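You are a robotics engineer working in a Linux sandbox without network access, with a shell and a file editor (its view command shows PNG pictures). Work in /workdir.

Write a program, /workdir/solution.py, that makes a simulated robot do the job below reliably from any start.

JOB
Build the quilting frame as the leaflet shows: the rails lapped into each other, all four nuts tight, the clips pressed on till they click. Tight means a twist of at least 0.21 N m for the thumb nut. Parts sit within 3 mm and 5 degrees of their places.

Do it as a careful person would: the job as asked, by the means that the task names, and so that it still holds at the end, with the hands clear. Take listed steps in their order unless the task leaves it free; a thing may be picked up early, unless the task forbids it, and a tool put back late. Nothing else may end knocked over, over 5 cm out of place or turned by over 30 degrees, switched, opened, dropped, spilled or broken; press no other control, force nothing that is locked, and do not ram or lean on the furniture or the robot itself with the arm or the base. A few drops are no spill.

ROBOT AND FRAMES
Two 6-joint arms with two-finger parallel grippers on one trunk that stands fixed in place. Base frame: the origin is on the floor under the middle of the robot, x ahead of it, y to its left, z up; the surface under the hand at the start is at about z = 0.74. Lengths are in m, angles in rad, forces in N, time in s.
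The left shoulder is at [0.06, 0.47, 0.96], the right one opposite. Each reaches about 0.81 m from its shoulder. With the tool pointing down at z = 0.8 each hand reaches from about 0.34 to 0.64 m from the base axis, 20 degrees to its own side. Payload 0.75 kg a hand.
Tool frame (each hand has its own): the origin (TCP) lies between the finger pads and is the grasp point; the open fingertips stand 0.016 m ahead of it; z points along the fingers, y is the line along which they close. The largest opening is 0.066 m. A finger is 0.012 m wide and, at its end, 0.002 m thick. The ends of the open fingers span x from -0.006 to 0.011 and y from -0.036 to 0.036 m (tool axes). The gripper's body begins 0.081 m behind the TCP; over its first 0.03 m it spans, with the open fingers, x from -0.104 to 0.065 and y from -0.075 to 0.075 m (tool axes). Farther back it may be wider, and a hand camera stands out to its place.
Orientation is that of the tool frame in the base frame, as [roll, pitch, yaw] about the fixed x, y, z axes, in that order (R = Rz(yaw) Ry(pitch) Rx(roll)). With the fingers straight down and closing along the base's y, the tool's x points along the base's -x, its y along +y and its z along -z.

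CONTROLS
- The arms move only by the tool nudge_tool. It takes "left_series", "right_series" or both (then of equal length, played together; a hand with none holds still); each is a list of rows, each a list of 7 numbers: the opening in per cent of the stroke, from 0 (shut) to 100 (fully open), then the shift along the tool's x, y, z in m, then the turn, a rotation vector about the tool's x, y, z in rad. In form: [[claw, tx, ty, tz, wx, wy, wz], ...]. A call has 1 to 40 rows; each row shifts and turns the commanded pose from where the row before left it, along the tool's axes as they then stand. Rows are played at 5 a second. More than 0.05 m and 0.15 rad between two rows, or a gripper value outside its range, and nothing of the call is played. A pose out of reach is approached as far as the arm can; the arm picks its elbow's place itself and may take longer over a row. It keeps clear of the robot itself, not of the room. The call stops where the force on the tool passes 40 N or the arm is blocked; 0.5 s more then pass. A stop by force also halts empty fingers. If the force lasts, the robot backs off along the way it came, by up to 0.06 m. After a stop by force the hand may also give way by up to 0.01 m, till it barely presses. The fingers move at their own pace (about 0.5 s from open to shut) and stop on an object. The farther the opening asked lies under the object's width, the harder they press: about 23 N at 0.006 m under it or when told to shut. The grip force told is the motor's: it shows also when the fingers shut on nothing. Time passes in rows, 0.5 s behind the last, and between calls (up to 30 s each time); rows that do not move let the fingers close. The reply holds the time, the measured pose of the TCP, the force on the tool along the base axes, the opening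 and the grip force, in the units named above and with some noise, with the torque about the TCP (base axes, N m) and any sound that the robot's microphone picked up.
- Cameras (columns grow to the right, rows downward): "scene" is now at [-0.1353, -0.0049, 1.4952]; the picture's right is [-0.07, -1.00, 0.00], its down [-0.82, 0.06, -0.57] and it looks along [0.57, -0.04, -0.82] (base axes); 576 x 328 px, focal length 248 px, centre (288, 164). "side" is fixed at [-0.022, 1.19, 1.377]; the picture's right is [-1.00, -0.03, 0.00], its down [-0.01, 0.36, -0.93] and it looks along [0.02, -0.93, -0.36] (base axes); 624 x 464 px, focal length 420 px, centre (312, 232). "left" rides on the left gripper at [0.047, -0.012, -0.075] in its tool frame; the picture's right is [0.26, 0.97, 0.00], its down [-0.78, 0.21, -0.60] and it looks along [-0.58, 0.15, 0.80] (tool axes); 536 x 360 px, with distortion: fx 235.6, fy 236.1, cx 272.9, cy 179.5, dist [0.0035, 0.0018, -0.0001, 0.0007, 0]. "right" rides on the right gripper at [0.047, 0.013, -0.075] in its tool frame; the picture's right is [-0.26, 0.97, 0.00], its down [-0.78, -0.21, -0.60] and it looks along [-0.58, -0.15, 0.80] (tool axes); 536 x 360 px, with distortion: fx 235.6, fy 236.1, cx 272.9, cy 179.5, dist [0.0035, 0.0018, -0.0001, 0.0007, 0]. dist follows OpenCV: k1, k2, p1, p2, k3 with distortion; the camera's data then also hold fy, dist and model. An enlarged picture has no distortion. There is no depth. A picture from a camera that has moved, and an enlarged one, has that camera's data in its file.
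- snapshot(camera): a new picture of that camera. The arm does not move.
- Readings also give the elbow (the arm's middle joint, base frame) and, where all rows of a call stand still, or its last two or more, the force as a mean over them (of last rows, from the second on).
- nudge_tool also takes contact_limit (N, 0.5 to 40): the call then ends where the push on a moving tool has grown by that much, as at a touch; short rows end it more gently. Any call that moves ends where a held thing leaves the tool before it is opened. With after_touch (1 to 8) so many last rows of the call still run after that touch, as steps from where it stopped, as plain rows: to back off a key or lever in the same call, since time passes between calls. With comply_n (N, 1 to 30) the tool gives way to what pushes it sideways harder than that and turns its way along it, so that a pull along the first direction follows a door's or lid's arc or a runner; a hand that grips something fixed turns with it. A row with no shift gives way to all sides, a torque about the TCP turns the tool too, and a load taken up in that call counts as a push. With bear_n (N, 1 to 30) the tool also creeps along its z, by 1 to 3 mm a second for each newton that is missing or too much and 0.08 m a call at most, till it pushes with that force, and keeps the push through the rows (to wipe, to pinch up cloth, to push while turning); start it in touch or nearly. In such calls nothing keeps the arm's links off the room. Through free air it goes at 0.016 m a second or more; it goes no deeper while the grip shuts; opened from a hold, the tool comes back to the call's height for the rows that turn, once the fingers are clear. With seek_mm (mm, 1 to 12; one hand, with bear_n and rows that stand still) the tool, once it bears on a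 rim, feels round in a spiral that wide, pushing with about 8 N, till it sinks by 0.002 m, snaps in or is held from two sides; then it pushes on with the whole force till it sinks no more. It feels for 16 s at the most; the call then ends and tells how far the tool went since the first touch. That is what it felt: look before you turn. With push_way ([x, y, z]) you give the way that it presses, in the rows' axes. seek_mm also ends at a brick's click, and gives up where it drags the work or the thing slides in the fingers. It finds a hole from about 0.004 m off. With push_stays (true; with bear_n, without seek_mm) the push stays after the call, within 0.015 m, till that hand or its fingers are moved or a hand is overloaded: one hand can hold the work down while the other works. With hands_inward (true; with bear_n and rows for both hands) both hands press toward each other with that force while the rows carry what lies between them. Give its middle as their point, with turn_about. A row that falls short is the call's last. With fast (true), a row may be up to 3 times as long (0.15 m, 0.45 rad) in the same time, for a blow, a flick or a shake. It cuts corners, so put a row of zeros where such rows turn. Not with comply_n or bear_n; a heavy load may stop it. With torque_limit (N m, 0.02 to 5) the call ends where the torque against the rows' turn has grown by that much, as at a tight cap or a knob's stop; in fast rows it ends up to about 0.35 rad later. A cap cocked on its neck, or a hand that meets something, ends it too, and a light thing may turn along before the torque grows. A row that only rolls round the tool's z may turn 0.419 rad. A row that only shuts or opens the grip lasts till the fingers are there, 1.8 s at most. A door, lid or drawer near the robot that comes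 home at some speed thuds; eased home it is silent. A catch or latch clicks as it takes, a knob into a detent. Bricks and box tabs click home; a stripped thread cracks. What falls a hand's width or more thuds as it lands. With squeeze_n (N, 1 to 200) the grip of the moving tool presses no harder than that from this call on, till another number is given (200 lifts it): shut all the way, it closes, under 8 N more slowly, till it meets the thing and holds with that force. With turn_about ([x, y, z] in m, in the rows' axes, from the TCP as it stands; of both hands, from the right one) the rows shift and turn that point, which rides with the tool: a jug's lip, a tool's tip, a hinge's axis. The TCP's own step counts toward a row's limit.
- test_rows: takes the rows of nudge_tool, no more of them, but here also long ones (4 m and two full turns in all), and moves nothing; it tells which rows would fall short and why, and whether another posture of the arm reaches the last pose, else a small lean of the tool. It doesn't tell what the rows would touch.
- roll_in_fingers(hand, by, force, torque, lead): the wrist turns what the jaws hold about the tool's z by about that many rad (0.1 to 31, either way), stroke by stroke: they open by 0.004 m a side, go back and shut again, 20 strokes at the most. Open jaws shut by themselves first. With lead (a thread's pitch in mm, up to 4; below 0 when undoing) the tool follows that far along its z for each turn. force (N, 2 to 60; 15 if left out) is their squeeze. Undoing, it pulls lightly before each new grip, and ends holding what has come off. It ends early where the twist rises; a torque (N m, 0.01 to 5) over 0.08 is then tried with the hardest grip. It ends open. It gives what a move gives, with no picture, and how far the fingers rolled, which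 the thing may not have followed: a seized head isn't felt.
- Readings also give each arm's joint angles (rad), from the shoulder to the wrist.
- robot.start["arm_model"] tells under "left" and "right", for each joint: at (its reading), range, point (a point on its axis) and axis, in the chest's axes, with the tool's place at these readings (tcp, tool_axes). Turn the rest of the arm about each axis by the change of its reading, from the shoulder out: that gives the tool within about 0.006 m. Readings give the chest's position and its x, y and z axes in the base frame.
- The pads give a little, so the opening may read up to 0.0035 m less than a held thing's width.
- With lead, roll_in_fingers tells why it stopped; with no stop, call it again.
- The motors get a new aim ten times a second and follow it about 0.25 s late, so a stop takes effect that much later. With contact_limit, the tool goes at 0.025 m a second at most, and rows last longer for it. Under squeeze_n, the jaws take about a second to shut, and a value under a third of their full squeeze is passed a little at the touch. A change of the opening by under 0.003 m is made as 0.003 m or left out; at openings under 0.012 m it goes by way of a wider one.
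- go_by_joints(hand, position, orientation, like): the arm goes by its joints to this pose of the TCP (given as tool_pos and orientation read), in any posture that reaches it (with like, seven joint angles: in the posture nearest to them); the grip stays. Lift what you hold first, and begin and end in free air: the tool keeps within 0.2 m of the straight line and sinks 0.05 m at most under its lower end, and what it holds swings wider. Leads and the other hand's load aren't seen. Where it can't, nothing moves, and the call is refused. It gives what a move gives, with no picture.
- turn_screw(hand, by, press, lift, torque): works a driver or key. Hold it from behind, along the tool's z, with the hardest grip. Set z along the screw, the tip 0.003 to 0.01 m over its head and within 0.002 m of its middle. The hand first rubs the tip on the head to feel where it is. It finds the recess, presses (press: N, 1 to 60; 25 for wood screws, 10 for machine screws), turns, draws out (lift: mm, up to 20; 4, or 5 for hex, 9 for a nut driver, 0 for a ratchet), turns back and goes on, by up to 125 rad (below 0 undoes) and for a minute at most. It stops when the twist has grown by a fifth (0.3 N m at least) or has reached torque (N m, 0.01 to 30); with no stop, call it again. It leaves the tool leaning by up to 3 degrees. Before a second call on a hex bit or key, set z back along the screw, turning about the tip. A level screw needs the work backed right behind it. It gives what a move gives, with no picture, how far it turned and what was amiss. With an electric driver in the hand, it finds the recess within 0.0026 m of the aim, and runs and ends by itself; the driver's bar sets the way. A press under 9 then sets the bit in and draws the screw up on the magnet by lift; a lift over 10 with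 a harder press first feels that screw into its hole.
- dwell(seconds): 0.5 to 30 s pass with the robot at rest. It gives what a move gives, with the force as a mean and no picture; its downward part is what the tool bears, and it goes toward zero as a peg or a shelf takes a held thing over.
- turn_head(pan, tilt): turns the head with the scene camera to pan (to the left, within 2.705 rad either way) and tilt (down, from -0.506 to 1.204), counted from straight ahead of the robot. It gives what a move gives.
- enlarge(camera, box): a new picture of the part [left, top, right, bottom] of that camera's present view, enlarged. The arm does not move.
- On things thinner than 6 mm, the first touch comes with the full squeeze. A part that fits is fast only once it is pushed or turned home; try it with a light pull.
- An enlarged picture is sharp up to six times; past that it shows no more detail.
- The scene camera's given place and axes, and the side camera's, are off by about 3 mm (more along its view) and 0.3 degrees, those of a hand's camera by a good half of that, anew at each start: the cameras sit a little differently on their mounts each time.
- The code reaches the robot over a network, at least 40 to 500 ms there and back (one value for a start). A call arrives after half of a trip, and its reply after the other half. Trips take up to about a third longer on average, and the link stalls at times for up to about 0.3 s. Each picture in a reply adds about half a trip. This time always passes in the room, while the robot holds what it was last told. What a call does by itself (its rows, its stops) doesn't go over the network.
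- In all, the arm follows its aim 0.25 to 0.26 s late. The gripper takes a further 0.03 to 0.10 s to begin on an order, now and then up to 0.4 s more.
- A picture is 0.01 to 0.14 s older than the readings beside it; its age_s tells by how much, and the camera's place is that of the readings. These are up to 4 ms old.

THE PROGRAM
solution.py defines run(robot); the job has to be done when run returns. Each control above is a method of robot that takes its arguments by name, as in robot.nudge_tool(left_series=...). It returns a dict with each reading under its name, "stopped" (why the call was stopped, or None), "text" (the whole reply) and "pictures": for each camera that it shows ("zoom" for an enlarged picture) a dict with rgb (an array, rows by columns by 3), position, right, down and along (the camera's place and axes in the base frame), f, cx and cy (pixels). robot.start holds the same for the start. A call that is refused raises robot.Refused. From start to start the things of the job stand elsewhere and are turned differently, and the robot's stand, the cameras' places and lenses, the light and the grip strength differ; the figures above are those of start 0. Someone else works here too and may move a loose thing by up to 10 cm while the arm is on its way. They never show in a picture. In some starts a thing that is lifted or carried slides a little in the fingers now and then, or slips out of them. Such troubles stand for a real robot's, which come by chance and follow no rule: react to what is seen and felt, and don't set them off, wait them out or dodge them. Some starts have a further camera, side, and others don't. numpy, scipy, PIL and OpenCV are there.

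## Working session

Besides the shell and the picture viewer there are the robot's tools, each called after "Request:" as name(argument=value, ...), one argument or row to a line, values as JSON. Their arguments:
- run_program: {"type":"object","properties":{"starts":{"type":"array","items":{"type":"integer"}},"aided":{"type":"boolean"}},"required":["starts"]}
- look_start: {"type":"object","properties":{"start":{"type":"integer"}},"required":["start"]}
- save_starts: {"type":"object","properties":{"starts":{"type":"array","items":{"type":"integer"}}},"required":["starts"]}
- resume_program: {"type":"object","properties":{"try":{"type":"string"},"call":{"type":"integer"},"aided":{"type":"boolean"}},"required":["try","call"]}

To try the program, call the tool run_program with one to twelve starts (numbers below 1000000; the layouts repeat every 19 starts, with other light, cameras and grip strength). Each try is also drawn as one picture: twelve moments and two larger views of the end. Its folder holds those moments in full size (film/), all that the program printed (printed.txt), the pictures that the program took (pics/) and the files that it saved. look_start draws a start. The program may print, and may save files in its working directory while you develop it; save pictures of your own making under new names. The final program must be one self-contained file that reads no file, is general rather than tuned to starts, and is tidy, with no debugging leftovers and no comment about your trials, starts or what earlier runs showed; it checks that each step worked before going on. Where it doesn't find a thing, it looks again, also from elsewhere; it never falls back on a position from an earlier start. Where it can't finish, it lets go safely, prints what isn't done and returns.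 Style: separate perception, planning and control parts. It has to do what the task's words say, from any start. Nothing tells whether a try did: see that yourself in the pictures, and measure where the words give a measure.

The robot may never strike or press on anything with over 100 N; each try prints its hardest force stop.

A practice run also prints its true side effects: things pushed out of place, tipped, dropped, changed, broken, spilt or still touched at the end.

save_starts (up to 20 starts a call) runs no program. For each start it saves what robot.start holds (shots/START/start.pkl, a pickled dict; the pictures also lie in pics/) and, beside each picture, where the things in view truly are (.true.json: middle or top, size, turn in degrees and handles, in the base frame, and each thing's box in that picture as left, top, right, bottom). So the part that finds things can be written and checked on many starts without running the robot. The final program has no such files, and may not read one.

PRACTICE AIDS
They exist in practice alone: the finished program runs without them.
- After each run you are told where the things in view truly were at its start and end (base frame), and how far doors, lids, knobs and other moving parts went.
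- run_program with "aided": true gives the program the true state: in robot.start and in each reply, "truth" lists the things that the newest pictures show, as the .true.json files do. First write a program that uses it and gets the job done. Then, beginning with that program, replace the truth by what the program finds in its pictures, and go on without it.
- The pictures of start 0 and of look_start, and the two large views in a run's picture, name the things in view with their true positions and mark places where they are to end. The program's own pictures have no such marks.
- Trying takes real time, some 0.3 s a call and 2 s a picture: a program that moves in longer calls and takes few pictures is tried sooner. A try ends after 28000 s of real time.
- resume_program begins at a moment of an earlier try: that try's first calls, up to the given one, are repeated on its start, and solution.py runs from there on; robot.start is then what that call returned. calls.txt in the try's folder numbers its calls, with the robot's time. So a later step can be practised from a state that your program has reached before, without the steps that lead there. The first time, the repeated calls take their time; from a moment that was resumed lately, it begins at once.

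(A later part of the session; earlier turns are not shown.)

```bash
cd /workdir && cat src/00_head.py src/10_kin.py src/20_shapes.py
```

```text
"""Builds the quilting frame: legs, long rails, short rails, washers, thumb nuts, clips."""
import itertools

import cv2
import numpy as np
from scipy import ndimage
from scipy.spatial.transform import Rotation

MM = 0.001
DEG = np.pi / 180
X, Y, Z = np.eye(3)


class Trouble(Exception):
    """A step didn't turn out as planned."""


# ======================================================================================
# Geometry
# ======================================================================================

def first(items):
    return items[0]


def unit(v):
    return v / np.maximum(np.linalg.norm(v, axis=-1, keepdims=True), 1e-12)


def size(v):
    return float(np.linalg.norm(v))


def wrap(angle, period=2 * np.pi):
    return (angle + period / 2) % period - period / 2


def rotation(vector):
    return cv2.Rodrigues(np.asarray(vector, float))[0]


def rotation_vector(matrix):
    v = np.array([matrix[2, 1] - matrix[1, 2], matrix[0, 2] - matrix[2, 0], matrix[1, 0] - matrix[0, 1]]) / 2
    sine, cosine = size(v), (np.trace(matrix) - 1) / 2
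    if cosine < -0.9:
        return Rotation.from_matrix(matrix).as_rotvec()
    return v * np.arctan2(sine, cosine) / max(sine, 1e-12)


def pose(position=(0, 0, 0), axes=np.eye(3)):
    T = np.eye(4)
    T[:3, :3], T[:3, 3] = axes, position
    return T


def inverse(T):
    return pose(-T[:3, :3].T @ T[:3, 3], T[:3, :3].T)


def apply(T, points):
    return np.asarray(points) @ T[:3, :3].T + T[:3, 3]


def shifted(T, offset):
    return pose(T[:3, 3] + offset, T[:3, :3])


def turned(T, vector, about=None):
    """T turned by a rotation vector about a point, by default its own origin."""
    about = T[:3, 3] if about is None else about
    R = rotation(vector)
    return pose(about + R @ (T[:3, 3] - about), R @ T[:3, :3])


def difference(A, B):
    """The shift and the rotation vector that lead from pose B to pose A."""
    return np.concatenate([A[:3, 3] - B[:3, 3], rotation_vector(A[:3, :3] @ B[:3, :3].T)])


def moved(T, step):
    return pose(T[:3, 3] + step[:3], rotation(step[3:]) @ T[:3, :3])


def heading(v):
    return np.arctan2(v[1], v[0])


def swing(a, b):
    """The shortest rotation vector that takes direction a to direction b."""
    axis = np.cross(a, b)
    return unit(axis) * np.arctan2(size(axis), a @ b)


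def twists(point, axes=np.eye(3)):
    """Twists, taken at the origin, of shifts along the axes and of turns about them through the point."""
    J = np.zeros((6, 6))
    J[:3, :3], J[3:, 3:] = axes, axes
    J[:3, 3:] = np.cross(point, axes.T).T
    return J


class Kinematics:
    """One arm as its motors know it. Joint angles are counted as on the right arm."""

    def __init__(self, model, chest):
        used = [0, 1, 3, 4, 5, 6]
        points = np.array(model["point"])[used] + chest
        self.shoulder, elbow, wrist = points[1], points[2], points[4]
        self.upper, self.fore = size(elbow - self.shoulder), size(wrist - elbow)
        self.hand = size(np.array(model["tcp"]) + chest - wrist)
        outward = unit((wrist - self.shoulder) * [1, 1, 0])
        self.lean = np.arctan2((elbow - self.shoulder) @ outward, (elbow - self.shoulder)[2]) - model["at"][1]
        self.low, self.high = np.array(model["range"])[used].T

    def chain(self, q):
        """The tool's pose, and for each joint a point on it and the axes of the link that it turns."""
        axes, R = [], np.eye(3)
        for axis, angle in zip((Z, Y, Y, Z, Y, Z), q + np.array([0, self.lean, -self.lean, 0, 0, 0])):
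            R = R @ rotation(axis * angle)
            axes.append(R)
        elbow = self.shoulder + self.upper * axes[1][:, 2]
        wrist = elbow + self.fore * axes[2][:, 2]
        return pose(wrist + self.hand * R[:, 2], R), np.array([self.shoulder] * 2 + [elbow] + [wrist] * 3), axes

    def forward(self, q):
        return self.chain(q)[0]

    def solve(self, T):
        """Joint angles for a pose or a stack of poses; out of reach the elbow comes out straight."""
        R = T[..., :3, :3]
        wrist = T[..., :3, 3] - self.hand * R[..., 2] - self.shoulder
        span = np.linalg.norm(wrist, axis=-1)
        turn = np.arctan2(wrist[..., 1], wrist[..., 0])
        bend = np.arccos(np.clip((span ** 2 - self.upper ** 2 - self.fore ** 2) / (2 * self.upper * self.fore), -1, 1))
        upper = np.arccos(wrist[..., 2] / span) - np.arctan2(self.fore * np.sin(bend),
                                                            self.upper + self.fore * np.cos(bend))
        c, s, ct, st = np.cos(upper + bend), np.sin(upper + bend), np.cos(turn), np.sin(turn)
        forearm = np.stack([np.stack(row, -1) for row in ((c * ct, c * st, -s), (-st, ct, 0 * c), (s * ct, s * st, c))], -2)
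        W = forearm @ R
        return np.stack([turn, upper - self.lean, bend + self.lean, np.arctan2(W[..., 1, 2], W[..., 0, 2]),
                         np.arccos(np.clip(W[..., 2, 2], -1, 1)), np.arctan2(W[..., 2, 1], -W[..., 2, 0])], -1)

    def slack(self, q):
        """How far, in rad, a posture keeps from the joints' ends, a straight elbow and a straight wrist."""
        low, high = self.low + 0.1, self.high - 0.1
        low[2], low[4] = self.lean + 0.25, 0.2
        return np.minimum(q - low, high - q).min(axis=-1)


# ======================================================================================
# The kit: shapes of its parts, each with its origin in the middle of its underside
# ======================================================================================

# A tone lists the ways in which a surface's log colour may stand out from what lies beside it.
DARK = [[-.33, -.33, -.33]]
ORANGE = [[1, 0, -1]]
TEAL = [[-1, 1, 0]]
BRASS = [[-0.4, 1.5, -1.1], [0.3, 0.4, -1]]
WHITE = [[.33, .33, .33], [-1, 0, 1]]
WOOD = [[1, 0, -1], [.3, .3, .3], [-.15, -.15, -.15]]
STEEL = [[-1, 0, 1], [.15, .15, .15], [-.15, -.15, -.15]]


def rounded(eye, points, tangents, outward, bevel):
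    """Outline points of a solid whose edges are rounded, with their tangents and outward normals."""
    normals = unit(np.cross(tangents, points - eye))
    normals *= np.sign(np.sum(normals * outward, axis=1))[:, None]
    return points + bevel * normals, tangents, normals


def spread(length, spacing):
    count = max(1, int(length / spacing))
    return (np.arange(count) + 0.5) / count * length


class Cylinder:
    """An upright cylinder; its measures are given in mm."""

    def __init__(self, radius, bottom, top, tone, bevel=0.5, at=(0, 0)):
        self.radius, self.bottom, self.top, self.bevel = np.array([radius, bottom, top, bevel]) * MM
        self.at, self.tone = np.array([*at, 0]) * MM, tone

    def outline(self, eye, spacing):
        radius, bottom, top = self.radius - self.bevel, self.bottom + self.bevel, self.top - self.bevel
        facing = heading(eye - self.at)
        half = np.arccos(min(1, radius / max(size((eye - self.at)[:2]), 1e-9)))
        angles = facing + spread(2 * np.pi, min(0.4, spacing / self.radius))
        near = np.abs(wrap(angles - facing)) < half
        upper = near != (eye[2] > top)
        radial = np.stack([np.cos(angles), np.sin(angles), 0 * angles], 1)
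        heights, tangents = np.where(upper, top, bottom), np.cross(Z, radial)
        outward = radial + np.where(upper, 1, -1)[:, None] * Z
        if half > 0:
            along = bottom + spread(top - bottom, spacing)
            for angle in (facing - half, facing + half):
                side = np.tile([np.cos(angle), np.sin(angle), 0], (len(along), 1))
                radial, outward = np.vstack([radial, side]), np.vstack([outward, side])
                heights, tangents = np.append(heights, along), np.vstack([tangents, 0 * side + Z])
        return rounded(eye, self.at + radius * radial + heights[:, None] * Z, tangents, outward, self.bevel)

    def crossing(self, eye, rays):
        """Where each ray from the eye enters, in ray lengths; infinite for a miss."""
        start = (eye - self.at)[:2]
        a, b = np.sum(rays[:, :2] ** 2, axis=1) + 1e-12, rays[:, :2] @ start
        square = b * b - a * (start @ start - self.radius ** 2)
        root = np.sqrt(np.maximum(square, 0))
        ends = (np.array([self.bottom, self.top]) - eye[2]) / (rays[:, 2:] + 1e-12)
        enter, leave = np.maximum((-b - root) / a, ends.min(1)), np.minimum((root - b) / a, ends.max(1))
        return np.where((square > 0) & (enter < leave) & (enter > 0), enter, np.inf)

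    def distance(self, points):
        beside = np.linalg.norm(points[..., :2] - self.at[:2], axis=-1) - self.radius
        beyond = np.maximum(self.bottom - points[..., 2], points[..., 2] - self.top)
        return np.hypot(np.maximum(beside, 0), np.maximum(beyond, 0)) + np.minimum(np.maximum(beside, beyond), 0)


class Block:
    """A box between two corners; its measures are given in mm."""

    def __init__(self, xs, ys, zs, tone, bevel=0.5):
        self.low, self.high = np.sort([xs, ys, zs]).T * MM
        self.bevel, self.tone = bevel * MM, tone

    def outline(self, eye, spacing):
        corners = np.array([self.low + self.bevel, self.high - self.bevel])
        seen = np.array([eye < corners[0], eye > corners[1]])
        edges = [np.zeros((0, 3, 3))]
        for k, a, b in itertools.product(range(3), (0, 1), (0, 1)):
            i, j = (k + 1) % 3, (k + 2) % 3
            if seen[a, i] != seen[b, j]:
                along = corners[0, k] + spread(corners[1, k] - corners[0, k], spacing)
                edge = np.zeros((len(along), 3, 3))
                edge[:, 0, i], edge[:, 0, j], edge[:, 0, k] = corners[a, i], corners[b, j], along
                edge[:, 1, k], edge[:, 2, i], edge[:, 2, j] = 1, 2 * a - 1, 2 * b - 1
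                edges.append(edge)
        return rounded(eye, *np.concatenate(edges).transpose(1, 0, 2), self.bevel)

    def crossing(self, eye, rays):
        a, b = [(corner - eye) / (rays + 1e-12) for corner in (self.low + self.bevel / 3, self.high - self.bevel / 3)]
        enter, leave = np.minimum(a, b).max(1), np.maximum(a, b).min(1)
        return np.where((enter < leave) & (enter > 0), enter, np.inf)

    def distance(self, points):
        beyond = np.maximum(self.low - points, points - self.high)
        return np.linalg.norm(np.maximum(beyond, 0), axis=-1) + np.minimum(beyond.max(axis=-1), 0)


class Bore:
    """The mouth of an upright hole, facing up or down; its measures are given in mm."""

    def __init__(self, radius, height, facing=1, at=(0, 0), tone=DARK):
        self.radius, self.at, self.facing, self.tone = radius * MM, np.array([*at, height]) * MM, facing, tone

    def outline(self, eye, spacing):
        angles = spread(2 * np.pi, min(0.5, spacing / self.radius))
        if unit(eye - self.at)[2] * self.facing < 0.2:
            angles = angles[:0]
        radial = np.stack([np.cos(angles), np.sin(angles), 0 * angles], 1)
        return rounded(eye, self.at + self.radius * radial, np.cross(Z, radial), radial, 0)


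class Kind:
    """A sort of thing. Its first rest is the right way up; the others are ways in which it may have fallen."""

    def __init__(self, name, materials, hull, solids=(), bores=(), rests=(), reversible=False):
        self.name, self.materials, self.hull = name, materials, hull
        self.solids, self.bores = list(solids) or [hull], list(bores)
        self.round = isinstance(hull, Cylinder)
        self.extent = np.array([2 * hull.radius] * 2 + [hull.top]) if self.round else hull.high - hull.low
        self.height = self.extent[2]
        self.middle = Z * self.height / 2
        self.rests = [rotation(np.multiply(turn, DEG)) for turn in [(0, 0, 0), *rests]]
        spins = [rotation(Z * angle * DEG) for angle in range(0, 360, 10 if self.round else 180)]
        spins += [R @ rotation(Y * np.pi) for R in spins if reversible]
        self.symmetries = np.array([pose(self.middle - R @ self.middle, R) for R in spins])

    def resting(self, point, yaw, rest=np.eye(3)):
        """The pose of the thing lying in a rest with its middle over a point of a level surface."""
        return pose(point + Z * (np.abs(rest[2]) @ self.extent) / 2, rotation(Z * yaw) @ rest) @ pose(-self.middle)

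    def cloud(self, spacing=0.01):
        """Points on a grid that fills the thing's hull."""
        grid = np.meshgrid(*[np.linspace(-e / 2, e / 2, 2 + int(e / spacing)) for e in self.extent])
        points = np.stack(grid, -1).reshape(-1, 3)
        if self.round:
            points[:, :2] /= np.maximum(1, np.linalg.norm(points[:, :2], axis=1, keepdims=True) / self.hull.radius)
        return points + self.middle


def slab(length, width, height, tone=WOOD, bevel=0.5):
    return Block((-length / 2, length / 2), (-width / 2, width / 2), (0, height), tone, bevel)


def rail_kind(name, hole, lap):
    solids, bores = [slab(2 * hole - 24, 24, 18)], []
    for s in (-1, 1):
        solids += [Block((s * (hole - 12), s * (hole + 12)), (-12, 12), lap, WOOD),
                   Block((s * (hole + 12), s * (hole + 24)), (-12, 12), (0, 18), WOOD)]
        bores += [Bore(5, lap[1], 1, (s * hole, 0)), Bore(5, lap[0], -1, (s * hole, 0))]
    return Kind(name, {"wood": 1, "plate": 0.8, "brass": 0.6, "tray": 0.4}, slab(2 * hole + 48, 24, 18), solids, bores,
                [UPSIDE_DOWN, ON_LEFT, ON_RIGHT])


UPSIDE_DOWN, ON_LEFT, ON_RIGHT, ON_FRONT, ON_BACK = (0, 180, 0), (-90, 0, 0), (90, 0, 0), (0, 90, 0), (0, -90, 0)
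CORNERS = [(110, 75), (-110, 75), (-110, -75), (110, -75)]
PLATE = slab(270, 200, 20, ORANGE, 3)
BASE = Kind("base", {"plate": 1, "wood": 0.7}, PLATE, [PLATE] + [Cylinder(4, 20, 114, STEEL, 1.2, at) for at in CORNERS])
LEG = Kind("leg", {"white": 1}, Cylinder(12, 0, 60, WHITE, 1), [], [Bore(4.6, 60), Bore(4.6, 0, -1)], [ON_FRONT], True)
LONG_RAIL = rail_kind("long rail", 110, (0, 9))
SHORT_RAIL = rail_kind("short rail", 75, (9, 18))
WASHER = Kind("washer", {"black": 1}, Cylinder(12, 0, 5, DARK, 1), reversible=True)
NUT = Kind("thumb nut", {"brass": 1}, Cylinder(13.7, 0, 16, BRASS), [Cylinder(13.7, 5, 16, BRASS, 1), Cylinder(8, 0, 5, BRASS)],
           [Bore(4.3, 16), Bore(4.3, 0, -1)], [UPSIDE_DOWN, ON_FRONT, ON_BACK])
CLIP = Kind("clip", {"teal": 1}, slab(40, 30.6, 17), [Block((-20, 20), (-15.3, 15.3), (14, 17), TEAL)]
            + [Block((-20, 20), (s * 12.3, s * 15.3), (0, 15), TEAL) for s in (-1, 1)],
            [], [UPSIDE_DOWN, ON_LEFT, ON_RIGHT, ON_FRONT, ON_BACK])
TRAYS = [Kind("parts tray", {"tray": 1, "white": 0.5, "teal": 0.4, "brass": 0.4}, slab(300, 230, 8)),
         Kind("rail tray", {"felt": 1, "tray": 0.3, "white": 0.5, "wood": 0.4}, slab(300, 220, 8))]
EASEL_FOOT = Kind("easel", {"white": 1}, slab(425, 16, 2))
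KIT = {LONG_RAIL: 2, SHORT_RAIL: 2, LEG: 4, CLIP: 4, NUT: 4, WASHER: 4}

TABLE = 0.74
STUD_TOP = 0.114
```

```bash
cd /workdir && cat src/30_belief.py src/35_fit.py
```

```text
# ======================================================================================
# Perception: one Kalman filter holds the errors of arms and cameras and the parts' poses
# ======================================================================================

class Belief:
    CAPACITY = 320

    def __init__(self):
        self.x = np.zeros(self.CAPACITY)
        self.P = np.zeros((self.CAPACITY, self.CAPACITY))
        self.used = 0

    def add(self, sigmas):
        index = np.arange(self.used, self.used + len(sigmas))
        self.used += len(sigmas)
        self.reset(index, sigmas)
        return index

    def reset(self, index, sigmas, kept=0.0):
        """Forgets what is known of some unknowns, but for the share that is kept."""
        self.x[index] *= kept
        self.P[index, :] *= kept
        self.P[:, index] *= kept
        self.loosen(index, np.asarray(sigmas) * np.sqrt(1 - kept ** 2))

    def loosen(self, index, sigmas):
        self.P[index, index] += np.square(sigmas)


def doubt(shift, turn):
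    """Standard deviations of a pose, from mm and degrees."""
    return np.concatenate([np.ones(3) * shift * MM, np.ones(3) * turn * DEG])


class Body:
    """A part, placed in the room, on another body or in a hand."""

    def __init__(self, belief, kind):
        self.belief, self.kind, self.index = belief, kind, belief.add(np.zeros(6))
        self.parent, self.anchor, self.known = None, pose(), False

    def put(self, T, sigmas, parent=None):
        self.parent, self.known = parent, True
        self.anchor = inverse(self.frame()) @ T @ pose(self.kind.middle)
        self.belief.reset(self.index, sigmas)

    def loosen(self, sigmas):
        self.belief.loosen(self.index, sigmas)

    def frame(self):
        return self.parent.pose() if self.parent else pose()

    def local(self):
        return moved(self.anchor, self.belief.x[self.index]) @ pose(-self.kind.middle)

    def pose(self):
        return self.frame() @ self.local()

    def middle(self):
        return apply(self.pose(), self.kind.middle)

    def jacobian(self):
        J = self.parent.jacobian() if self.parent else np.zeros((6, Belief.CAPACITY))
        J[:, self.index] += twists(self.middle(), self.frame()[:3, :3])
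        return J


class Fixture:
    """Something that stays where it is."""

    def __init__(self, block, T):
        self.kind, self.place = Kind("fixture", None, block), T

    def pose(self):
        return self.place


class Hand:
    """Where a hand and its camera truly are, given what the motors read."""

    PLAY = np.array([1.2, 1.2, 1.2, 2.0, 2.0, 2.0]) * 1e-3
    ERRORS = np.concatenate([[12, 10, 12, 35, 30, 25],      # the joints' zeros
                             [3, 5, 5, 4, 4, 2],            # their gains
                             [2] * 12,                      # lean of their axes
                             [8, 8],                        # sag of shoulder and elbow
                             [2.5, 2.5, 2.5]]) * 1e-3       # the shoulder's place
    # A finger, in mm from its pad: convex pieces that hide things, and clean edges with their outward side.
    FINGER = [np.array(piece) * MM for piece in (
        [(-2, 0, 16), (7.5, 0, 16), (7.5, 3.6, 16), (-28, 7, -55), (24, 6, -45), (19, 27, -40), (-10, 40, -60)],
        [(23, 7, -42), (21, 32, -38), (28, 9, -50), (27, 36, -48), (20, 48, -50), (27, 8, -66), (27, 40, -66),
         (-28, 7, -55), (-20, 8, -75), (0, 60, -70)])]
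    EDGES = np.array([[(-1.5, 0, 16), (7.1, 0, 16.2), (0, -1, 1)],
                      [(-2.6, 0.1, 14), (-12.8, 2.9, -14), (-1, -1, 0)],
                      [(7.6, 4.4, 14), (12.6, 14.3, -10), (1, 0, 1)]]) * MM

    def __init__(self, belief, name, start):
        self.belief, self.name = belief, name
        self.kinematics = Kinematics(start["arm_model"][name], np.array(start["chest position"]))
        self.index = belief.add(np.concatenate([self.PLAY, self.ERRORS]))
        self.mount_index = belief.add(doubt(2, 0.25))
        side = 1 if name == "left" else -1
        right, along = np.array([0.2565 * side, 0.9666, 0]), np.array([-0.5773, 0.1532 * side, 0.802])
        self.mount = pose((0.0471, -0.0125 * side, -0.0755), nearest_axes([right, np.cross(along, right), along]))
        tool = camera_pose(start["pictures"][name]) @ inverse(self.mount)
        self.bias = difference(tool, self.reading(start))
        self.q = self.seen_q = self.kinematics.solve(tool)
        self.width = start[name + "_grip_width"]

    def reading(self, reply):
        return pose(reply[self.name + "_tool_pos"], Rotation.from_euler("xyz", reply[self.name + "_orientation"]).as_matrix())

    def read(self, reply):
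        self.q = self.kinematics.solve(moved(self.reading(reply), self.bias))
        self.width = reply[self.name + "_grip_width"]

    def read_picture(self, picture):
        """Takes the posture from a picture; the more the arm has moved, the less is known of its joints' play."""
        self.q = self.kinematics.solve(camera_pose(picture) @ inverse(self.mount))
        self.belief.reset(self.index[:6], self.PLAY, np.exp(-size(self.q - self.seen_q) / 0.8))
        self.seen_q = self.q

    def error_twists(self, q):
        tool, points, links = self.kinematics.chain(q)
        turns = np.array([twists(point, axes)[:, 3:] for point, axes in zip(points, links)])
        joints = np.arange(6)
        own = turns[joints, :, [2, 1, 1, 2, 1, 2]].T
        levers = np.linalg.norm((points[4] - points[1:3])[:, :2], axis=1)
        return tool, np.hstack([own, own, own * (q - [0, 0.3, 1.5, 0, 1, 0]), turns[:, :, 0].T,
                                turns[joints, :, [1, 2, 2, 1, 2, 1]].T, own[:, 1:3] * levers, np.eye(6)[:, :3]])

    def pose(self, q=None):
        tool, errors = self.error_twists(self.q if q is None else q)
        step = errors @ self.belief.x[self.index]
        return moved(tool, np.concatenate([step[:3] + np.cross(step[3:], tool[:3, 3]), step[3:]]))

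    def posture(self, T):
        """The motor angles at which the hand truly has a pose."""
        aim = T
        for _ in range(3):
            q = self.kinematics.solve(aim)
            aim = moved(T, difference(self.kinematics.forward(q), self.pose(q)))
        return self.kinematics.solve(aim)

    def jacobian(self):
        J = np.zeros((6, Belief.CAPACITY))
        J[:, self.index] = self.error_twists(self.q)[1]
        return J

    def camera(self):
        tool, J = self.pose(), self.jacobian()
        T = tool @ moved(self.mount, self.belief.x[self.mount_index])
        J[:, self.mount_index] = twists(T[:3, 3], tool[:3, :3])
        return T, J

    def on_fingers(self, points):
        return [(points + Y * self.width / 2) * [1, side, 1] for side in (-1, 1)]


class Head:
    """Where the scene camera truly is."""

    name = "scene"

    def __init__(self, belief):
        self.belief, self.index, self.given = belief, belief.add(doubt([3, 3, 7], 0.35)), pose()

    def read_picture(self, picture):
        self.given = camera_pose(picture)

    def camera(self):
        T = self.given @ moved(pose(), self.belief.x[self.index])
        J = np.zeros((6, Belief.CAPACITY))
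        J[:, self.index] = twists(T[:3, 3], T[:3, :3])
        return T, J


def nearest_axes(rows):
    return Rotation.from_matrix(np.array(rows, float).T).as_matrix()


def camera_pose(picture):
    return pose(picture["position"], nearest_axes([picture["right"], picture["down"], picture["along"]]))


class View:
    """A picture with its lens."""

    def __init__(self, picture, owner):
        self.owner, self.rgb = owner, np.asarray(picture["rgb"])
        self.smooth = cv2.GaussianBlur(self.rgb.astype(np.float32), (0, 0), 0.8)
        self.shape = np.array(self.rgb.shape[1::-1])
        self.focal = np.array([picture["f"], picture.get("fy", picture["f"])])
        self.centre = np.array([picture["cx"], picture["cy"]]) - 0.5
        self.dist = picture.get("dist", np.zeros(5))
        self.locate()

    def locate(self):
        self.pose, self.jacobian = self.owner.camera()
        self.eye = self.pose[:3, 3]

    def depth(self, points):
        return (points - self.eye) @ self.pose[:3, 2]

    def project(self, points):
        local = (points - self.eye) @ self.pose[:3, :3]
        x, y = np.moveaxis(local[..., :2] / np.maximum(local[..., 2:], 0.003), -1, 0)
        k1, k2, p1, p2, _ = self.dist
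        r2 = np.minimum(x * x + y * y, 3)
        scale = 1 + k1 * r2 + k2 * r2 * r2 + 2 * p1 * y + 2 * p2 * x
        return np.stack([x * scale + p2 * r2, y * scale + p1 * r2], -1) * self.focal + self.centre

    def on_plane(self, pixels, height):
        flat = (np.asarray(pixels) - self.centre) / self.focal
        rays = np.concatenate([flat, np.ones_like(flat[..., :1])], -1) @ self.pose[:3, :3].T
        return self.eye + rays * (height - self.eye[2]) / rays[..., 2:]

    def free(self):
        """A mask of the pixels that no finger hides."""
        mask = np.ones(self.rgb.shape[:2], np.uint8)
        if isinstance(self.owner, Hand):
            tool = self.owner.pose()
            for piece in Hand.FINGER:
                for corners in self.owner.on_fingers(piece):
                    hull = cv2.convexHull(np.clip(self.project(apply(tool, corners)), -2e4, 2e4).astype(np.int32))
                    cv2.fillConvexPoly(mask, hull, 0)
                    cv2.polylines(mask, [hull], True, 0, int(2 + 0.022 * self.focal[0]))
        return mask > 0


class Outline:
    """Points on the visible outlines of some bodies, kept in the bodies' own axes."""

    def __init__(self, view, bodies, others=(), fingers=False):
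        self.view, self.owners, pieces = view, [], []
        poses = {body: body.pose() for body in [*bodies, *others]}
        for body in bodies:
            eye = apply(inverse(poses[body]), view.eye)
            spacing = np.clip(7 * size(eye) / view.focal[0], 0.0012, 0.004) * (2 if body.kind.extent[0] > 0.1 else 1)
            pieces += [(*shape.outline(eye, spacing), shape.tone, len(self.owners), isinstance(shape, Bore))
                       for shape in body.kind.solids + body.kind.bores]
            self.owners.append(body)
        if fingers:
            for edges, side in zip(view.owner.on_fingers(Hand.EDGES), (-1, 1)):
                for (a, b, _), outward in zip(edges, Hand.EDGES[:, 2] * [1, side, 1]):
                    points = a + spread(1, 0.16)[:, None] * (b - a)
                    pieces.append((*rounded(view.owner.mount[:3, 3], points, 0 * points + unit(b - a), outward, 0),
                                   DARK, len(self.owners), False))
            self.owners.append(view.owner)
        counts = [len(piece[0]) for piece in pieces]
        self.local = np.stack([np.vstack([piece[k] for piece in pieces]) for k in range(3)], 1)
        self.tones = np.repeat([np.resize(piece[3], (3, 3)) for piece in pieces], counts, 0).astype(np.float32)
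        self.owner = np.repeat([piece[4] for piece in pieces], counts)
        self.bore = np.repeat([piece[5] for piece in pieces], counts)
        self.keep(self.in_picture(len(bodies)))
        self.keep(self.unhidden(poses))

    def keep(self, chosen):
        self.local, self.tones, self.owner, self.bore = (a[chosen] for a in (self.local, self.tones, self.owner, self.bore))

    def placed(self):
        poses = np.array([owner.pose() for owner in self.owners])[self.owner]
        points, tangents, normals = np.einsum("nij,nkj->kni", poses[:, :3, :3], self.local)
        return points + poses[:, :3, 3], tangents, normals

    def in_picture(self, body_count):
        points = self.placed()[0]
        pixels = self.view.project(points)
        inside = (self.view.depth(points) > 0.02) & np.all((pixels > 4) & (pixels < self.view.shape - 5), axis=1)
        column, row = pixels[inside].astype(int).T
        inside[inside] = self.view.free()[row, column] | (self.owner[inside] == body_count)
        return inside

    def unhidden(self, poses):
        """Points that nothing covers, and that don't stand against more of the same material."""
        points, _, normals = self.placed()
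        rays = points + 0.7 * MM * normals - self.view.eye
        front = 1 - 0.002 / np.linalg.norm(rays, axis=1)
        visible = np.ones(len(points), bool)
        for body, T in poses.items():
            eye, local = apply(inverse(T), self.view.eye), rays @ T[:3, :3]
            for solid in body.kind.solids:
                crossing = solid.crossing(eye, local)
                alike = np.all(self.tones == np.resize(solid.tone, (3, 3)).astype(np.float32), axis=(1, 2))
                visible &= (crossing > front) & ~(alike & ~self.bore & np.isfinite(crossing))
        return visible


class Edges:
    """What a picture shows across an outline, and how the outline would move with its bodies' twists."""

    STEP = 0.5

    def __init__(self, outline):
        self.outline, view = outline, outline.view
        points, tangents, normals = outline.placed()
        self.pixels = view.project(points)
        slopes = np.stack([view.project(points + 1e-5 * axis) - self.pixels for axis in np.eye(3)], -1) / 1e-5
        self.along = unit(np.einsum("nij,nj->ni", slopes, tangents))
        self.across = self.along[:, ::-1] * [1, -1]
        self.across *= np.where(np.einsum("ni,nij,nj->n", self.across, slopes, normals) < 0, -1, 1)[:, None]
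        gradient = np.einsum("ni,nij->nj", self.across, slopes)
        self.noise = np.hypot(0.4, 0.15 * MM * np.linalg.norm(gradient, axis=1))
        rows = np.zeros((len(points), len(outline.owners), 7))
        rows[np.arange(len(points)), outline.owner] = np.column_stack([gradient, np.cross(points, gradient), self.noise])
        self.rows = rows.reshape(len(points), -1)

    def scan(self, reach):
        """Rates every place within reach, in pixels, as the edge, and finds how far off the sharpest change lies."""
        offsets = np.arange(-int(reach / self.STEP) - 6, int(reach / self.STEP) + 7) * self.STEP
        line = self.pixels[:, None] + offsets[:, None] * self.across[:, None]
        colours = sum(cv2.remap(self.outline.view.smooth, (line + side * self.along[:, None]).astype(np.float32), None,
                                cv2.INTER_LINEAR, borderMode=cv2.BORDER_REPLICATE) for side in (-1.3, 0, 1.3)) / 3
        logs = np.log(colours + 10)
        fall = np.einsum("nsc,nkc->nsk", logs[:, 4:-8] - logs[:, 8:-4], self.outline.tones).max(axis=2).clip(0)
        self.offsets, self.colours = offsets[6:-6], colours
        self.strength = fall ** 2 / (fall ** 2 + 0.045 ** 2) * np.sqrt(fall / (ndimage.maximum_filter1d(fall, 25) + 1e-6))
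        self.peaks = np.where(fall >= ndimage.maximum_filter1d(fall, 5), self.strength, 0)
        self.peaks[:, [0, -1]] = 0

    def nearest(self, expected, tolerance):
        """For each point the offset of the likeliest edge round the expected one, and that edge's strength."""
        rating = self.peaks * np.exp(-0.5 * ((self.offsets - expected[:, None]) / tolerance[:, None]) ** 2)
        rows, best = np.arange(len(rating)), rating.argmax(axis=1)
        window = self.colours[rows[:, None], best[:, None] + np.arange(1, 12)]
        fall = np.einsum("nsc,nc->ns", -np.diff(window, axis=1), window[:, 2] - window[:, -3]).clip(0) ** 2 + 1e-9
        fine = fall @ (np.arange(10) - 4.5) / fall.sum(axis=1) * self.STEP
        return self.offsets[best] + fine, self.peaks[rows, best]

    def search(self, mean, covariance, random):
        """The twists that put the outline on edges best, by ever narrower rounds of guesses."""
        values, vectors = np.linalg.eigh(covariance)
        root = vectors * np.sqrt(values.clip(0))
        effect = self.rows @ root
        _, gains, ways = np.linalg.svd(effect, full_matrices=False)
        ways = ways[gains > 2][:14]
        effect, centre = (effect @ ways.T).astype(np.float32), self.rows @ mean - self.offsets[0]
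        width = np.median(np.linalg.norm(effect, axis=1))
        best, rows = np.zeros(len(ways)), np.arange(len(effect))
        for scale in (1.3, 0.8, 0.5, 0.3, 0.2, 0.12, 0.07):
            if scale * width < 0.6:
                break
            blur = max(1.0, 0.25 * scale * width / self.STEP)
            soft = ndimage.gaussian_filter1d(ndimage.maximum_filter1d(self.strength, int(blur) * 2 + 1), blur)
            guesses = best + scale * random.standard_normal((400, len(ways))) * np.linspace(0, 1, 400)[:, None] ** 0.3
            places = ((guesses @ effect.T + centre) / self.STEP + 0.5).astype(int).clip(0, len(self.offsets) - 1)
            best = guesses[np.argmax(soft[rows, places].sum(axis=1) - 0.5 * np.sum(guesses ** 2, axis=1))]
        return mean + root @ (ways.T @ best)

    def settle(self, twist, mean, covariance, trusted):
        """Robust least squares from a first guess; gives the normal equations and the points that agree."""
        owner = self.outline.owner
        share = np.minimum(1, 40 / np.bincount(owner)[owner]) * trusted[owner]
        for slack in (6, 4, 3, 2, 2):
            found, strength = self.nearest(self.rows @ twist, slack * self.noise)
            misfit = (found - self.rows @ twist) / self.noise
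            weight = share * strength / self.noise ** 2 / (1 + (misfit / slack) ** 2) ** 2
            information = self.rows.T @ (weight[:, None] * self.rows)
            pull = self.rows.T @ (weight * (found - self.rows @ mean))
            twist = mean + covariance @ np.linalg.solve(np.eye(len(mean)) + information @ covariance, pull)
        self.agree = (np.abs(found - self.rows @ twist) < 3 * self.noise) & (strength > 0.25)
        return information, pull


def fit_view(belief, view, bodies, others=(), fingers=False):
    """Corrects the belief by the bodies' outlines in a picture.

    Gives for each body that should be in view the share of its outline that was found.
    """
    outline = Outline(view, bodies, others, fingers)
    counts = np.bincount(outline.owner, minlength=len(outline.owners))
    outline.keep(counts[outline.owner] >= 8)
    if not len(outline.owner):
        return {}
    before, random = belief.x.copy(), np.random.default_rng(0)
    trusted = counts >= 8
    for first in (True, False):
        A = np.vstack([np.vstack([owner.jacobian() - view.jacobian, np.zeros(Belief.CAPACITY)]) for owner in outline.owners])
        covariance = A @ belief.P @ A.T + np.diag(np.tile([0] * 6 + [0.5], len(outline.owners)))
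        mean, edges = A @ (before - belief.x), Edges(outline)
        if first:
            spreads = np.sqrt(np.sum(edges.rows @ covariance * edges.rows, axis=1))
            edges.scan(min(90, 3.5 * np.percentile(spreads, 90) + 4 * edges.noise.max() + 2))
            guess = edges.search(mean, covariance, random)
            edges.settle(guess, mean, covariance, trusted)
            trusted &= np.bincount(outline.owner, edges.agree, len(counts)) > 0.45 * counts
        else:
            edges.scan(4 * edges.noise.max() + 3)
            guess = 0 * mean
        information, pull = edges.settle(guess, mean, covariance, trusted)
        gain = belief.P @ A.T @ np.linalg.inv(np.eye(len(mean)) + information @ covariance)
        belief.x = before + gain @ pull
        view.locate()
    belief.P -= gain @ information @ (A @ belief.P)
    belief.P = (belief.P + belief.P.T) / 2
    found = np.bincount(outline.owner, edges.agree, len(counts))
    return {body: float(found[k] / counts[k]) for k, body in enumerate(bodies) if counts[k] >= 8}
```

```bash
cd /workdir && cat src/38_overview.py src/40_scene.py src/42_world.py src/60_arm.py
```

```text
class Overview:
    """Pictures from one place, laid onto the table's plane and sorted by material."""

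    CELL, FAR_LEFT, SHAPE = 0.002, np.array([0.92, 0.7]), (370, 730)
    # Log of red by green, of green by blue and of green, each less that of the table top: mean and spread.
    MATERIALS = [("table", (0, 0.01, -0.03), (0.035, 0.045, 0.2)), ("table", (0.06, 0.09, -0.4), (0.035, 0.045, 0.2)),
                 ("white", (0.13, 0.18, -0.03), (0.04, 0.05, 0.17)), ("white", (0.08, 0.1, 0.3), (0.04, 0.05, 0.17)),
                 ("tray", (0.17, 0.32, 0.1), (0.04, 0.055, 0.22)), ("felt", (-0.03, 0.12, -0.9), (0.05, 0.09, 0.3)),
                 ("plate", (0.41, 0.57, -0.45), (0.045, 0.07, 0.27)), ("wood", (0.31, 0.45, 0), (0.045, 0.07, 0.25)),
                 ("brass", (0.35, 1.1, -0.15), (0.08, 0.2, 0.4)), ("teal", (-0.6, 0.08, -0.15), (0.14, 0.1, 0.4)),
                 ("black", (0.09, 0.13, -0.95), (0.06, 0.09, 0.25))]

    def __init__(self, views):
        self.eye = views[0].eye
        self.ground = self.point(np.stack(np.meshgrid(np.arange(self.SHAPE[1]), np.arange(self.SHAPE[0])), -1))
        total, weights = 0, 1e-9
        for view in views:
            pixels = view.project(self.ground).astype(np.float32)
            weight = cv2.remap(ndimage.distance_transform_cdt(np.pad(view.free(), 1))[1:-1, 1:-1].astype(np.float32),
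                               pixels, None, cv2.INTER_NEAREST) * (view.depth(self.ground) > 0.02)
            total = total + weight[..., None] * cv2.remap(view.smooth, pixels, None, cv2.INTER_LINEAR)
            weights = weights + weight
        self.rgb, self.seen = total / weights[..., None], weights > 1.5
        colours = np.log(self.rgb + 4) @ np.array([[1, 0, 0], [-1, 1, 1], [0, -1, 0]])
        colours -= self.table_colour(colours[self.seen][::7])
        self.shares = {}
        for name, mean, width in self.MATERIALS:
            self.shares[name] = self.shares.get(name, 0) + (1 + np.sum(((colours - mean) / width) ** 2, -1) / 6) ** -4.5
        total = sum(self.shares.values()) + 1e-4
        self.shares = {name: (share / total * self.seen).astype(np.float32) for name, share in self.shares.items()}

    @staticmethod
    def table_colour(colours):
        """The commonest greyish colour."""
        greys = colours[(np.abs(colours[:, 0]) < 0.2) & (np.abs(colours[:, 1] - 0.1) < 0.25) & (colours[:, 2] > 4)]
        if not len(greys):
            return np.zeros(3)
        tried = greys[::1 + len(greys) // 200]
        alike = np.abs((greys - tried[:, None]) / [0.03, 0.04, 0.3]).max(axis=2) < 1
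        return greys[alike[alike.sum(axis=1).argmax()]].mean(axis=0)

    def point(self, cells, height=TABLE):
        """The points at a height that show in these cells (column, row)."""
        flat = self.FAR_LEFT - np.asarray(cells)[..., ::-1] * self.CELL
        ground = np.concatenate([flat, np.full_like(flat[..., :1], TABLE)], -1)
        return self.eye + (ground - self.eye) * (self.eye[2] - height) / (self.eye[2] - TABLE)

    def cell(self, points):
        ground = self.eye + (points - self.eye) * (self.eye[2] - TABLE) / (self.eye[2] - points[..., 2:])
        return (self.FAR_LEFT - ground[..., :2])[..., ::-1] / self.CELL

    def cover(self, body):
        """The cells that a body hides."""
        mask = np.zeros(self.SHAPE, np.uint8)
        points = apply(body.pose(), body.kind.cloud(size(body.kind.extent) / 5))
        cv2.fillConvexPoly(mask, cv2.convexHull(self.cell(points[points[:, 2] < self.eye[2] - 0.02]).round().astype(np.int32)), 1)
        return cv2.dilate(mask, np.ones((3, 3))) > 0

    def erase(self, cells, materials=None):
        for material in materials or self.shares:
            self.shares[material][cells] = 0

    def match(self, kind, likeness, T, cell):
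        """Shifts a pose to where its outline best parts the kind's materials from the rest: the score, the pose."""
        points, _, normals = kind.hull.outline(apply(inverse(T), self.eye), 0.003)
        weights = np.sum(np.abs(normals @ normals[::3].T) ** 8 + 1e-3, axis=1) ** -0.4
        half, reach = int(size(kind.extent) / self.CELL * 0.55) + 12, int(kind.extent.max() / 2 / self.CELL)
        stencil = np.zeros((2 * half + 1,) * 2, np.float32)
        for offset, weight in ((-0.006, 0.5), (-0.002, 0.5), (0.002, -0.3), (0.005, -0.5)):
            columns, rows = (self.cell(apply(T, points + offset * normals)) - cell + half).round().astype(int).clip(0, 2 * half).T
            np.add.at(stencil, (rows, columns), weight * weights / weights.sum())
        window = cv2.getRectSubPix(likeness, [2 * (half + reach) + 1] * 2, [float(c) for c in cell])
        _, score, _, best = cv2.minMaxLoc(cv2.matchTemplate(window, stencil, cv2.TM_CCORR))
        return score, shifted(T, self.point(np.add(cell, best) - reach, T[2, 3]) - self.point(cell, T[2, 3]))

    def find(self, kind, floor, rests, places):
        """The places at which a thing seems to lie, the likeliest first: for each a score and a pose in every rest."""
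        likeness = sum(weight * self.shares[material] for material, weight in kind.materials.items())
        density, found = cv2.GaussianBlur(likeness, (0, 0), np.sqrt(kind.extent[1] * size(kind.extent)) / 8 / self.CELL), []
        for _ in range(places):
            _, peak, _, cell = cv2.minMaxLoc(density)
            if peak < 0.2:
                break
            level, poses = floor(self.point(cell, TABLE + 0.02)), []
            for rest in rests:
                foot = self.point(cell, level + np.abs(rest[2]) @ kind.extent / 2) * [1, 1, 0] + Z * level
                yaws = [0] if kind.round and abs(rest[2, 2]) > 0.5 else spread(np.pi, min(0.2, 0.009 / kind.extent.max()))
                poses.append(max((self.match(kind, likeness, kind.resting(foot, yaw, rest), cell) for yaw in yaws), key=first))
            found.append(poses)
            corners = cv2.convexHull(self.cell(apply(max(poses, key=first)[1], kind.cloud())).astype(np.int32))
            cv2.fillConvexPoly(density, corners, 0)
            cv2.polylines(density, [corners], True, 0, 7)
            cv2.circle(density, cell, 7, 0, -1)
        return sorted(found, key=lambda poses: -max(map(first, poses)))


class Cameras:
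    """Takes pictures of places in the room."""

    def __init__(self, robot, belief):
        self.robot, self.head = robot, Head(belief)
        self.hands = {name: Hand(belief, name, robot.start) for name in ("left", "right")}
        self.lenses = dict(robot.start["pictures"])

    def aim_head(self, point):
        way = np.subtract(point, self.lenses["scene"]["position"])
        self.robot.turn_head(pan=float(heading(way)), tilt=float(np.arctan2(-way[2], size(way[:2]))))
        self.whole(self.head)

    def whole(self, owner):
        picture = self.lenses[owner.name] = self.robot.snapshot(camera=owner.name)["pictures"][owner.name]
        owner.read_picture(picture)
        return View(picture, owner)

    def close_up(self, owner, points, margin):
        """An enlarged picture that holds the points with a margin, in m."""
        lens, points = View(self.lenses[owner.name], owner), np.atleast_2d(points)
        pixels, border = lens.project(points), margin * lens.focal / np.maximum(lens.depth(points), 0.03)[:, None]
        low, high = (pixels - border).min(0).clip(0, lens.shape), (pixels + border).max(0).clip(0, lens.shape)
        half = lens.shape / 2 * np.clip(((high - low) / lens.shape).max(), 1 / 6, 0.98)
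        centre = np.clip((low + high) / 2, half, lens.shape - half)
        picture = self.robot.enlarge(camera=owner.name, box=[*(centre - half).tolist(), *(centre + half).tolist()])
        owner.read_picture(picture["pictures"]["zoom"])
        return View(picture["pictures"]["zoom"], owner)

    def overview(self):
        """Overlapping pictures of all of the table that the arms can reach."""
        rows = [((0.19, 0.5), (-0.72, -0.24, 0.2, 0.66)), ((0.48, 0.86), (-0.72, -0.24, 0.2, 0.66))]
        return [self.close_up(self.head, [(x, y, TABLE) for x in xs for y in pair], 0.02)
                for xs, ys in rows for pair in zip(ys, ys[1:])]


class Scene:
    """All that is known of the table and the things on it."""

    def __init__(self, robot):
        self.belief = Belief()
        self.cameras = Cameras(robot, self.belief)
        self.base = Body(self.belief, BASE)
        self.parts = [Body(self.belief, kind) for kind, count in KIT.items() for _ in range(count)]
        self.platform = Fixture(slab(200, 1400, 100), pose((0.08, 0, TABLE)))
        self.table, self.trays, self.easel = None, [], None

    def known(self):
        return [body for body in [self.base, *self.parts] if body.known]

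    def fit(self, view, bodies=None):
        """Fits the known things, or some of them, to a picture; gives the share of each outline that was found."""
        bodies = bodies or self.known()
        others = [body for body in self.known() if body not in bodies]
        return fit_view(self.belief, view, bodies, others, isinstance(view.owner, Hand)) if bodies else {}

    def floor(self, points):
        """The height of the table, tray or base plate under each point."""
        height = np.full(np.shape(points)[:-1], TABLE)
        for thing in self.trays + [self.base] * self.base.known:
            inside = thing.kind.hull.distance(apply(inverse(thing.pose()), points) * [1, 1, 0]) <= 0
            height = np.where(inside, TABLE + thing.kind.height, height)
        return height

    def lay(self, body, T, shift, turn):
        """Notes that a body lies loose, within mm and degrees of a pose; near an edge it may be tipped."""
        middle = apply(T, body.kind.middle)
        levels = self.floor(middle + (apply(T, body.kind.cloud()) - middle) * 1.2)
        level = body is self.base or np.ptp(levels) < MM
        rise, tip = (0.5, 0.3) if level else (3, 8)
        if body.kind is WASHER:     # it may sit on a peg's collar
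            T, rise = shifted(T, Z * (levels.max() + 0.005 - T[2, 3])), 4
        tips = tip * np.minimum(1, 0.04 / (np.abs(T[[1, 0], :3]) @ body.kind.extent))
        body.put(T, doubt([shift, shift, rise], [*tips, turn]))

    def find_furniture(self, overview):
        bare = ndimage.binary_opening(overview.shares["table"] > 0.5, np.ones((7, 7))) & ~overview.cover(self.platform)
        self.table = np.percentile(overview.ground[bare, :2], [0.3, 99.7], axis=0) + [[-0.008], [0.008]]
        overview.erase(~self.on_table(overview.ground, 0.01))
        for kind in [EASEL_FOOT, *TRAYS]:
            places = overview.find(kind, lambda _: TABLE, kind.rests, 2)
            if not places:
                raise Trouble(f"the {kind.name} isn't seen")
            T = places[0][0][1]
            if kind is EASEL_FOOT:
                front = pose(T[:3, 3], rotation(Z * wrap(heading(T[:3, 1]), np.pi)))
                self.easel = Fixture(slab(200, 470, 400), front @ pose(-0.01 * X, rotation(Y * 22 * DEG)) @ pose(0.1 * X))
                overview.erase(overview.cover(self.easel))
            else:
                self.trays.append(Fixture(kind.hull, T))
                overview.erase(overview.cover(self.trays[-1]))

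    def on_table(self, points, margin):
        return np.all((points[..., :2] > self.table[0] + margin) & (points[..., :2] < self.table[1] - margin), axis=-1)

    def survey(self, views):
        """Checks the loose things against pictures from one place, and looks in them for the missing ones."""
        fresh, shares = self.easel is None, {}
        if fresh:
            self.find_furniture(Overview(views))
        for view in views:
            view.locate()
            for body, share in self.fit(view).items():
                shares[body] = max(share, shares.get(body, 0))
        for body, share in shares.items():
            body.known = share > 0.5 or body.parent is not None
        self.search(views, fallen=not fresh)

    def search(self, views, fallen=True):
        overview = Overview(views)
        overview.erase(~self.on_table(overview.ground, 0.005) | overview.cover(self.easel))
        for kind in [BASE, *KIT]:
            missing = [body for body in [self.base, *self.parts] if body.kind is kind and not body.known]
            if missing:
                for body in self.known():
                    overview.erase(overview.cover(body), ["plate"] if body is self.base else None)
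                for poses in overview.find(kind, self.floor, kind.rests if fallen else kind.rests[:1], 2 * len(missing) + 4):
                    if missing and self.confirm(missing[-1], poses, views):
                        missing.pop()

    def confirm(self, body, poses, views):
        """Gives a missing body the one of these poses that the picture's edges bear out best, if any."""
        score, T = max(poses, key=first)
        middle = apply(T, body.kind.middle)
        taken = any(other.kind.hull.distance(apply(inverse(other.pose()), middle)) < MM for other in self.known())
        if taken or score < 0.25:
            return False
        view = max(views, key=lambda v: np.minimum(v.project(middle), v.shape - v.project(middle)).min())
        before, trials = (self.belief.x, self.belief.P), []
        for score, T in poses:
            self.belief.x, self.belief.P = (a.copy() for a in before)
            self.lay(body, T, 3, 6 * min(1, 0.08 / body.kind.extent[0]))
            view.locate()
            share = self.fit(view, [body]).get(body, 0)
            trials.append((share + 0.3 * score + 0.05 * (T[2, 2] > 0.9), share, body.anchor, (self.belief.x, self.belief.P)))
        _, share, body.anchor, after = max(trials, key=first)
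        body.known = share > 0.5
        self.belief.x, self.belief.P = after if body.known else before
        return body.known


# ======================================================================================
# Control
# ======================================================================================

class Arm:
    """Moves one hand, making up for the sag and the friction of its joints."""

    STROKE = 0.066

    def __init__(self, robot, hand):
        self.robot, self.hand, self.name, self.kinematics = robot, hand, hand.name, hand.kinematics
        self.aim, self.lead, self.trim = hand.q, np.zeros(6), np.zeros(6)
        self.command, self.opening, self.reply = self.kinematics.forward(hand.q), self.STROKE, robot.start

    def call(self, tool, **arguments):
        self.reply = getattr(self.robot, tool)(**arguments)
        self.hand.read(self.reply)
        return self.reply

    def lag(self, q):
        """By how much the command has to lead a posture, given which way each joint moved last."""
        weight = 0.03 * size((self.kinematics.forward(q)[:3, 3] - self.kinematics.shoulder)[:2])
        friction = np.array([0.0025, min(weight, 0.017), 0.006, 0.002, 0.002, 0.002])
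        return np.array([0, 0.002 - weight, -0.013, 0, 0, 0]) + self.lead * friction + self.trim

    def restart(self):
        """Gives the robot an absolute pose, so that the commanded one is known again."""
        q, self.trim = self.hand.q, np.zeros(6)
        self.aim, self.command = q, self.kinematics.forward(q + self.lag(q))
        self.call("go_by_joints", hand=self.name, position=self.command[:3, 3].tolist(),
                  orientation=Rotation.from_matrix(self.command[:3, :3]).as_euler("xyz").tolist(),
                  like=list(self.reply[self.name + "_joint angles"]))

    def play(self, poses, **options):
        """Commands these poses row by row; tells whether all were played."""
        rows = []
        for T in poses:
            step, start = difference(T, self.command), self.command
            count = 1 + int(max(size(step[:3]) / 0.048, size(step[3:]) / 0.145))
            for k in range(count):
                between = moved(start, step * (k + 1) / count)
                rows.append([100 * self.opening / self.STROKE, *difference(inverse(self.command) @ between, pose()).tolist()])
                self.command = between
        for k in range(0, len(rows), 40):
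            if self.call("nudge_tool", **{self.name + "_series": rows[k:k + 40]}, **options)["stopped"]:
                self.aim, self.command = self.hand.q, self.kinematics.forward(self.hand.q)
                return False
        return True

    def follow(self, postures, **options):
        poses = []
        for q in postures:
            lead, self.lead = self.lead, np.clip(self.lead + (q - self.aim) / 0.001, -1, 1)
            if not poses and np.abs(self.lead - lead)[1:3].max() > 1:
                poses.append(self.kinematics.forward(self.aim + self.lag(self.aim)))
            poses.append(self.kinematics.forward(q + self.lag(q)))
            self.aim = q
        return self.play(poses, **options)

    def line(self, T, step=0.02, **options):
        """Takes the tool straight to a true pose."""
        start = self.kinematics.forward(self.aim)
        way = difference(self.kinematics.forward(self.hand.posture(T)), start)
        count = 1 + int(max(size(way[:3]) / step, size(way[3:]) / 0.12))
        return self.follow([self.kinematics.solve(moved(start, way * (k + 1) / count)) for k in range(count)], **options)

    def settle(self, T, point, tolerance, tries=8):
        """Brings a point of the tool to where it lies with the tool at T; gives the sideways miss."""
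        goal = self.hand.posture(T)
        for k in range(tries + 1):
            miss = apply(T, point) - apply(self.hand.pose(), point)
            if k == tries or size(miss * [1, 1, 0.4]) < tolerance:
                return size(miss[:2])
            self.trim = self.trim + 0.5 * (self.aim - self.hand.q)
            self.aim = self.hand.q
            self.follow([goal])

    def grip(self, opening, **options):
        self.opening = opening
        self.play([self.command] * 2, **options)
        return self.hand.width
```

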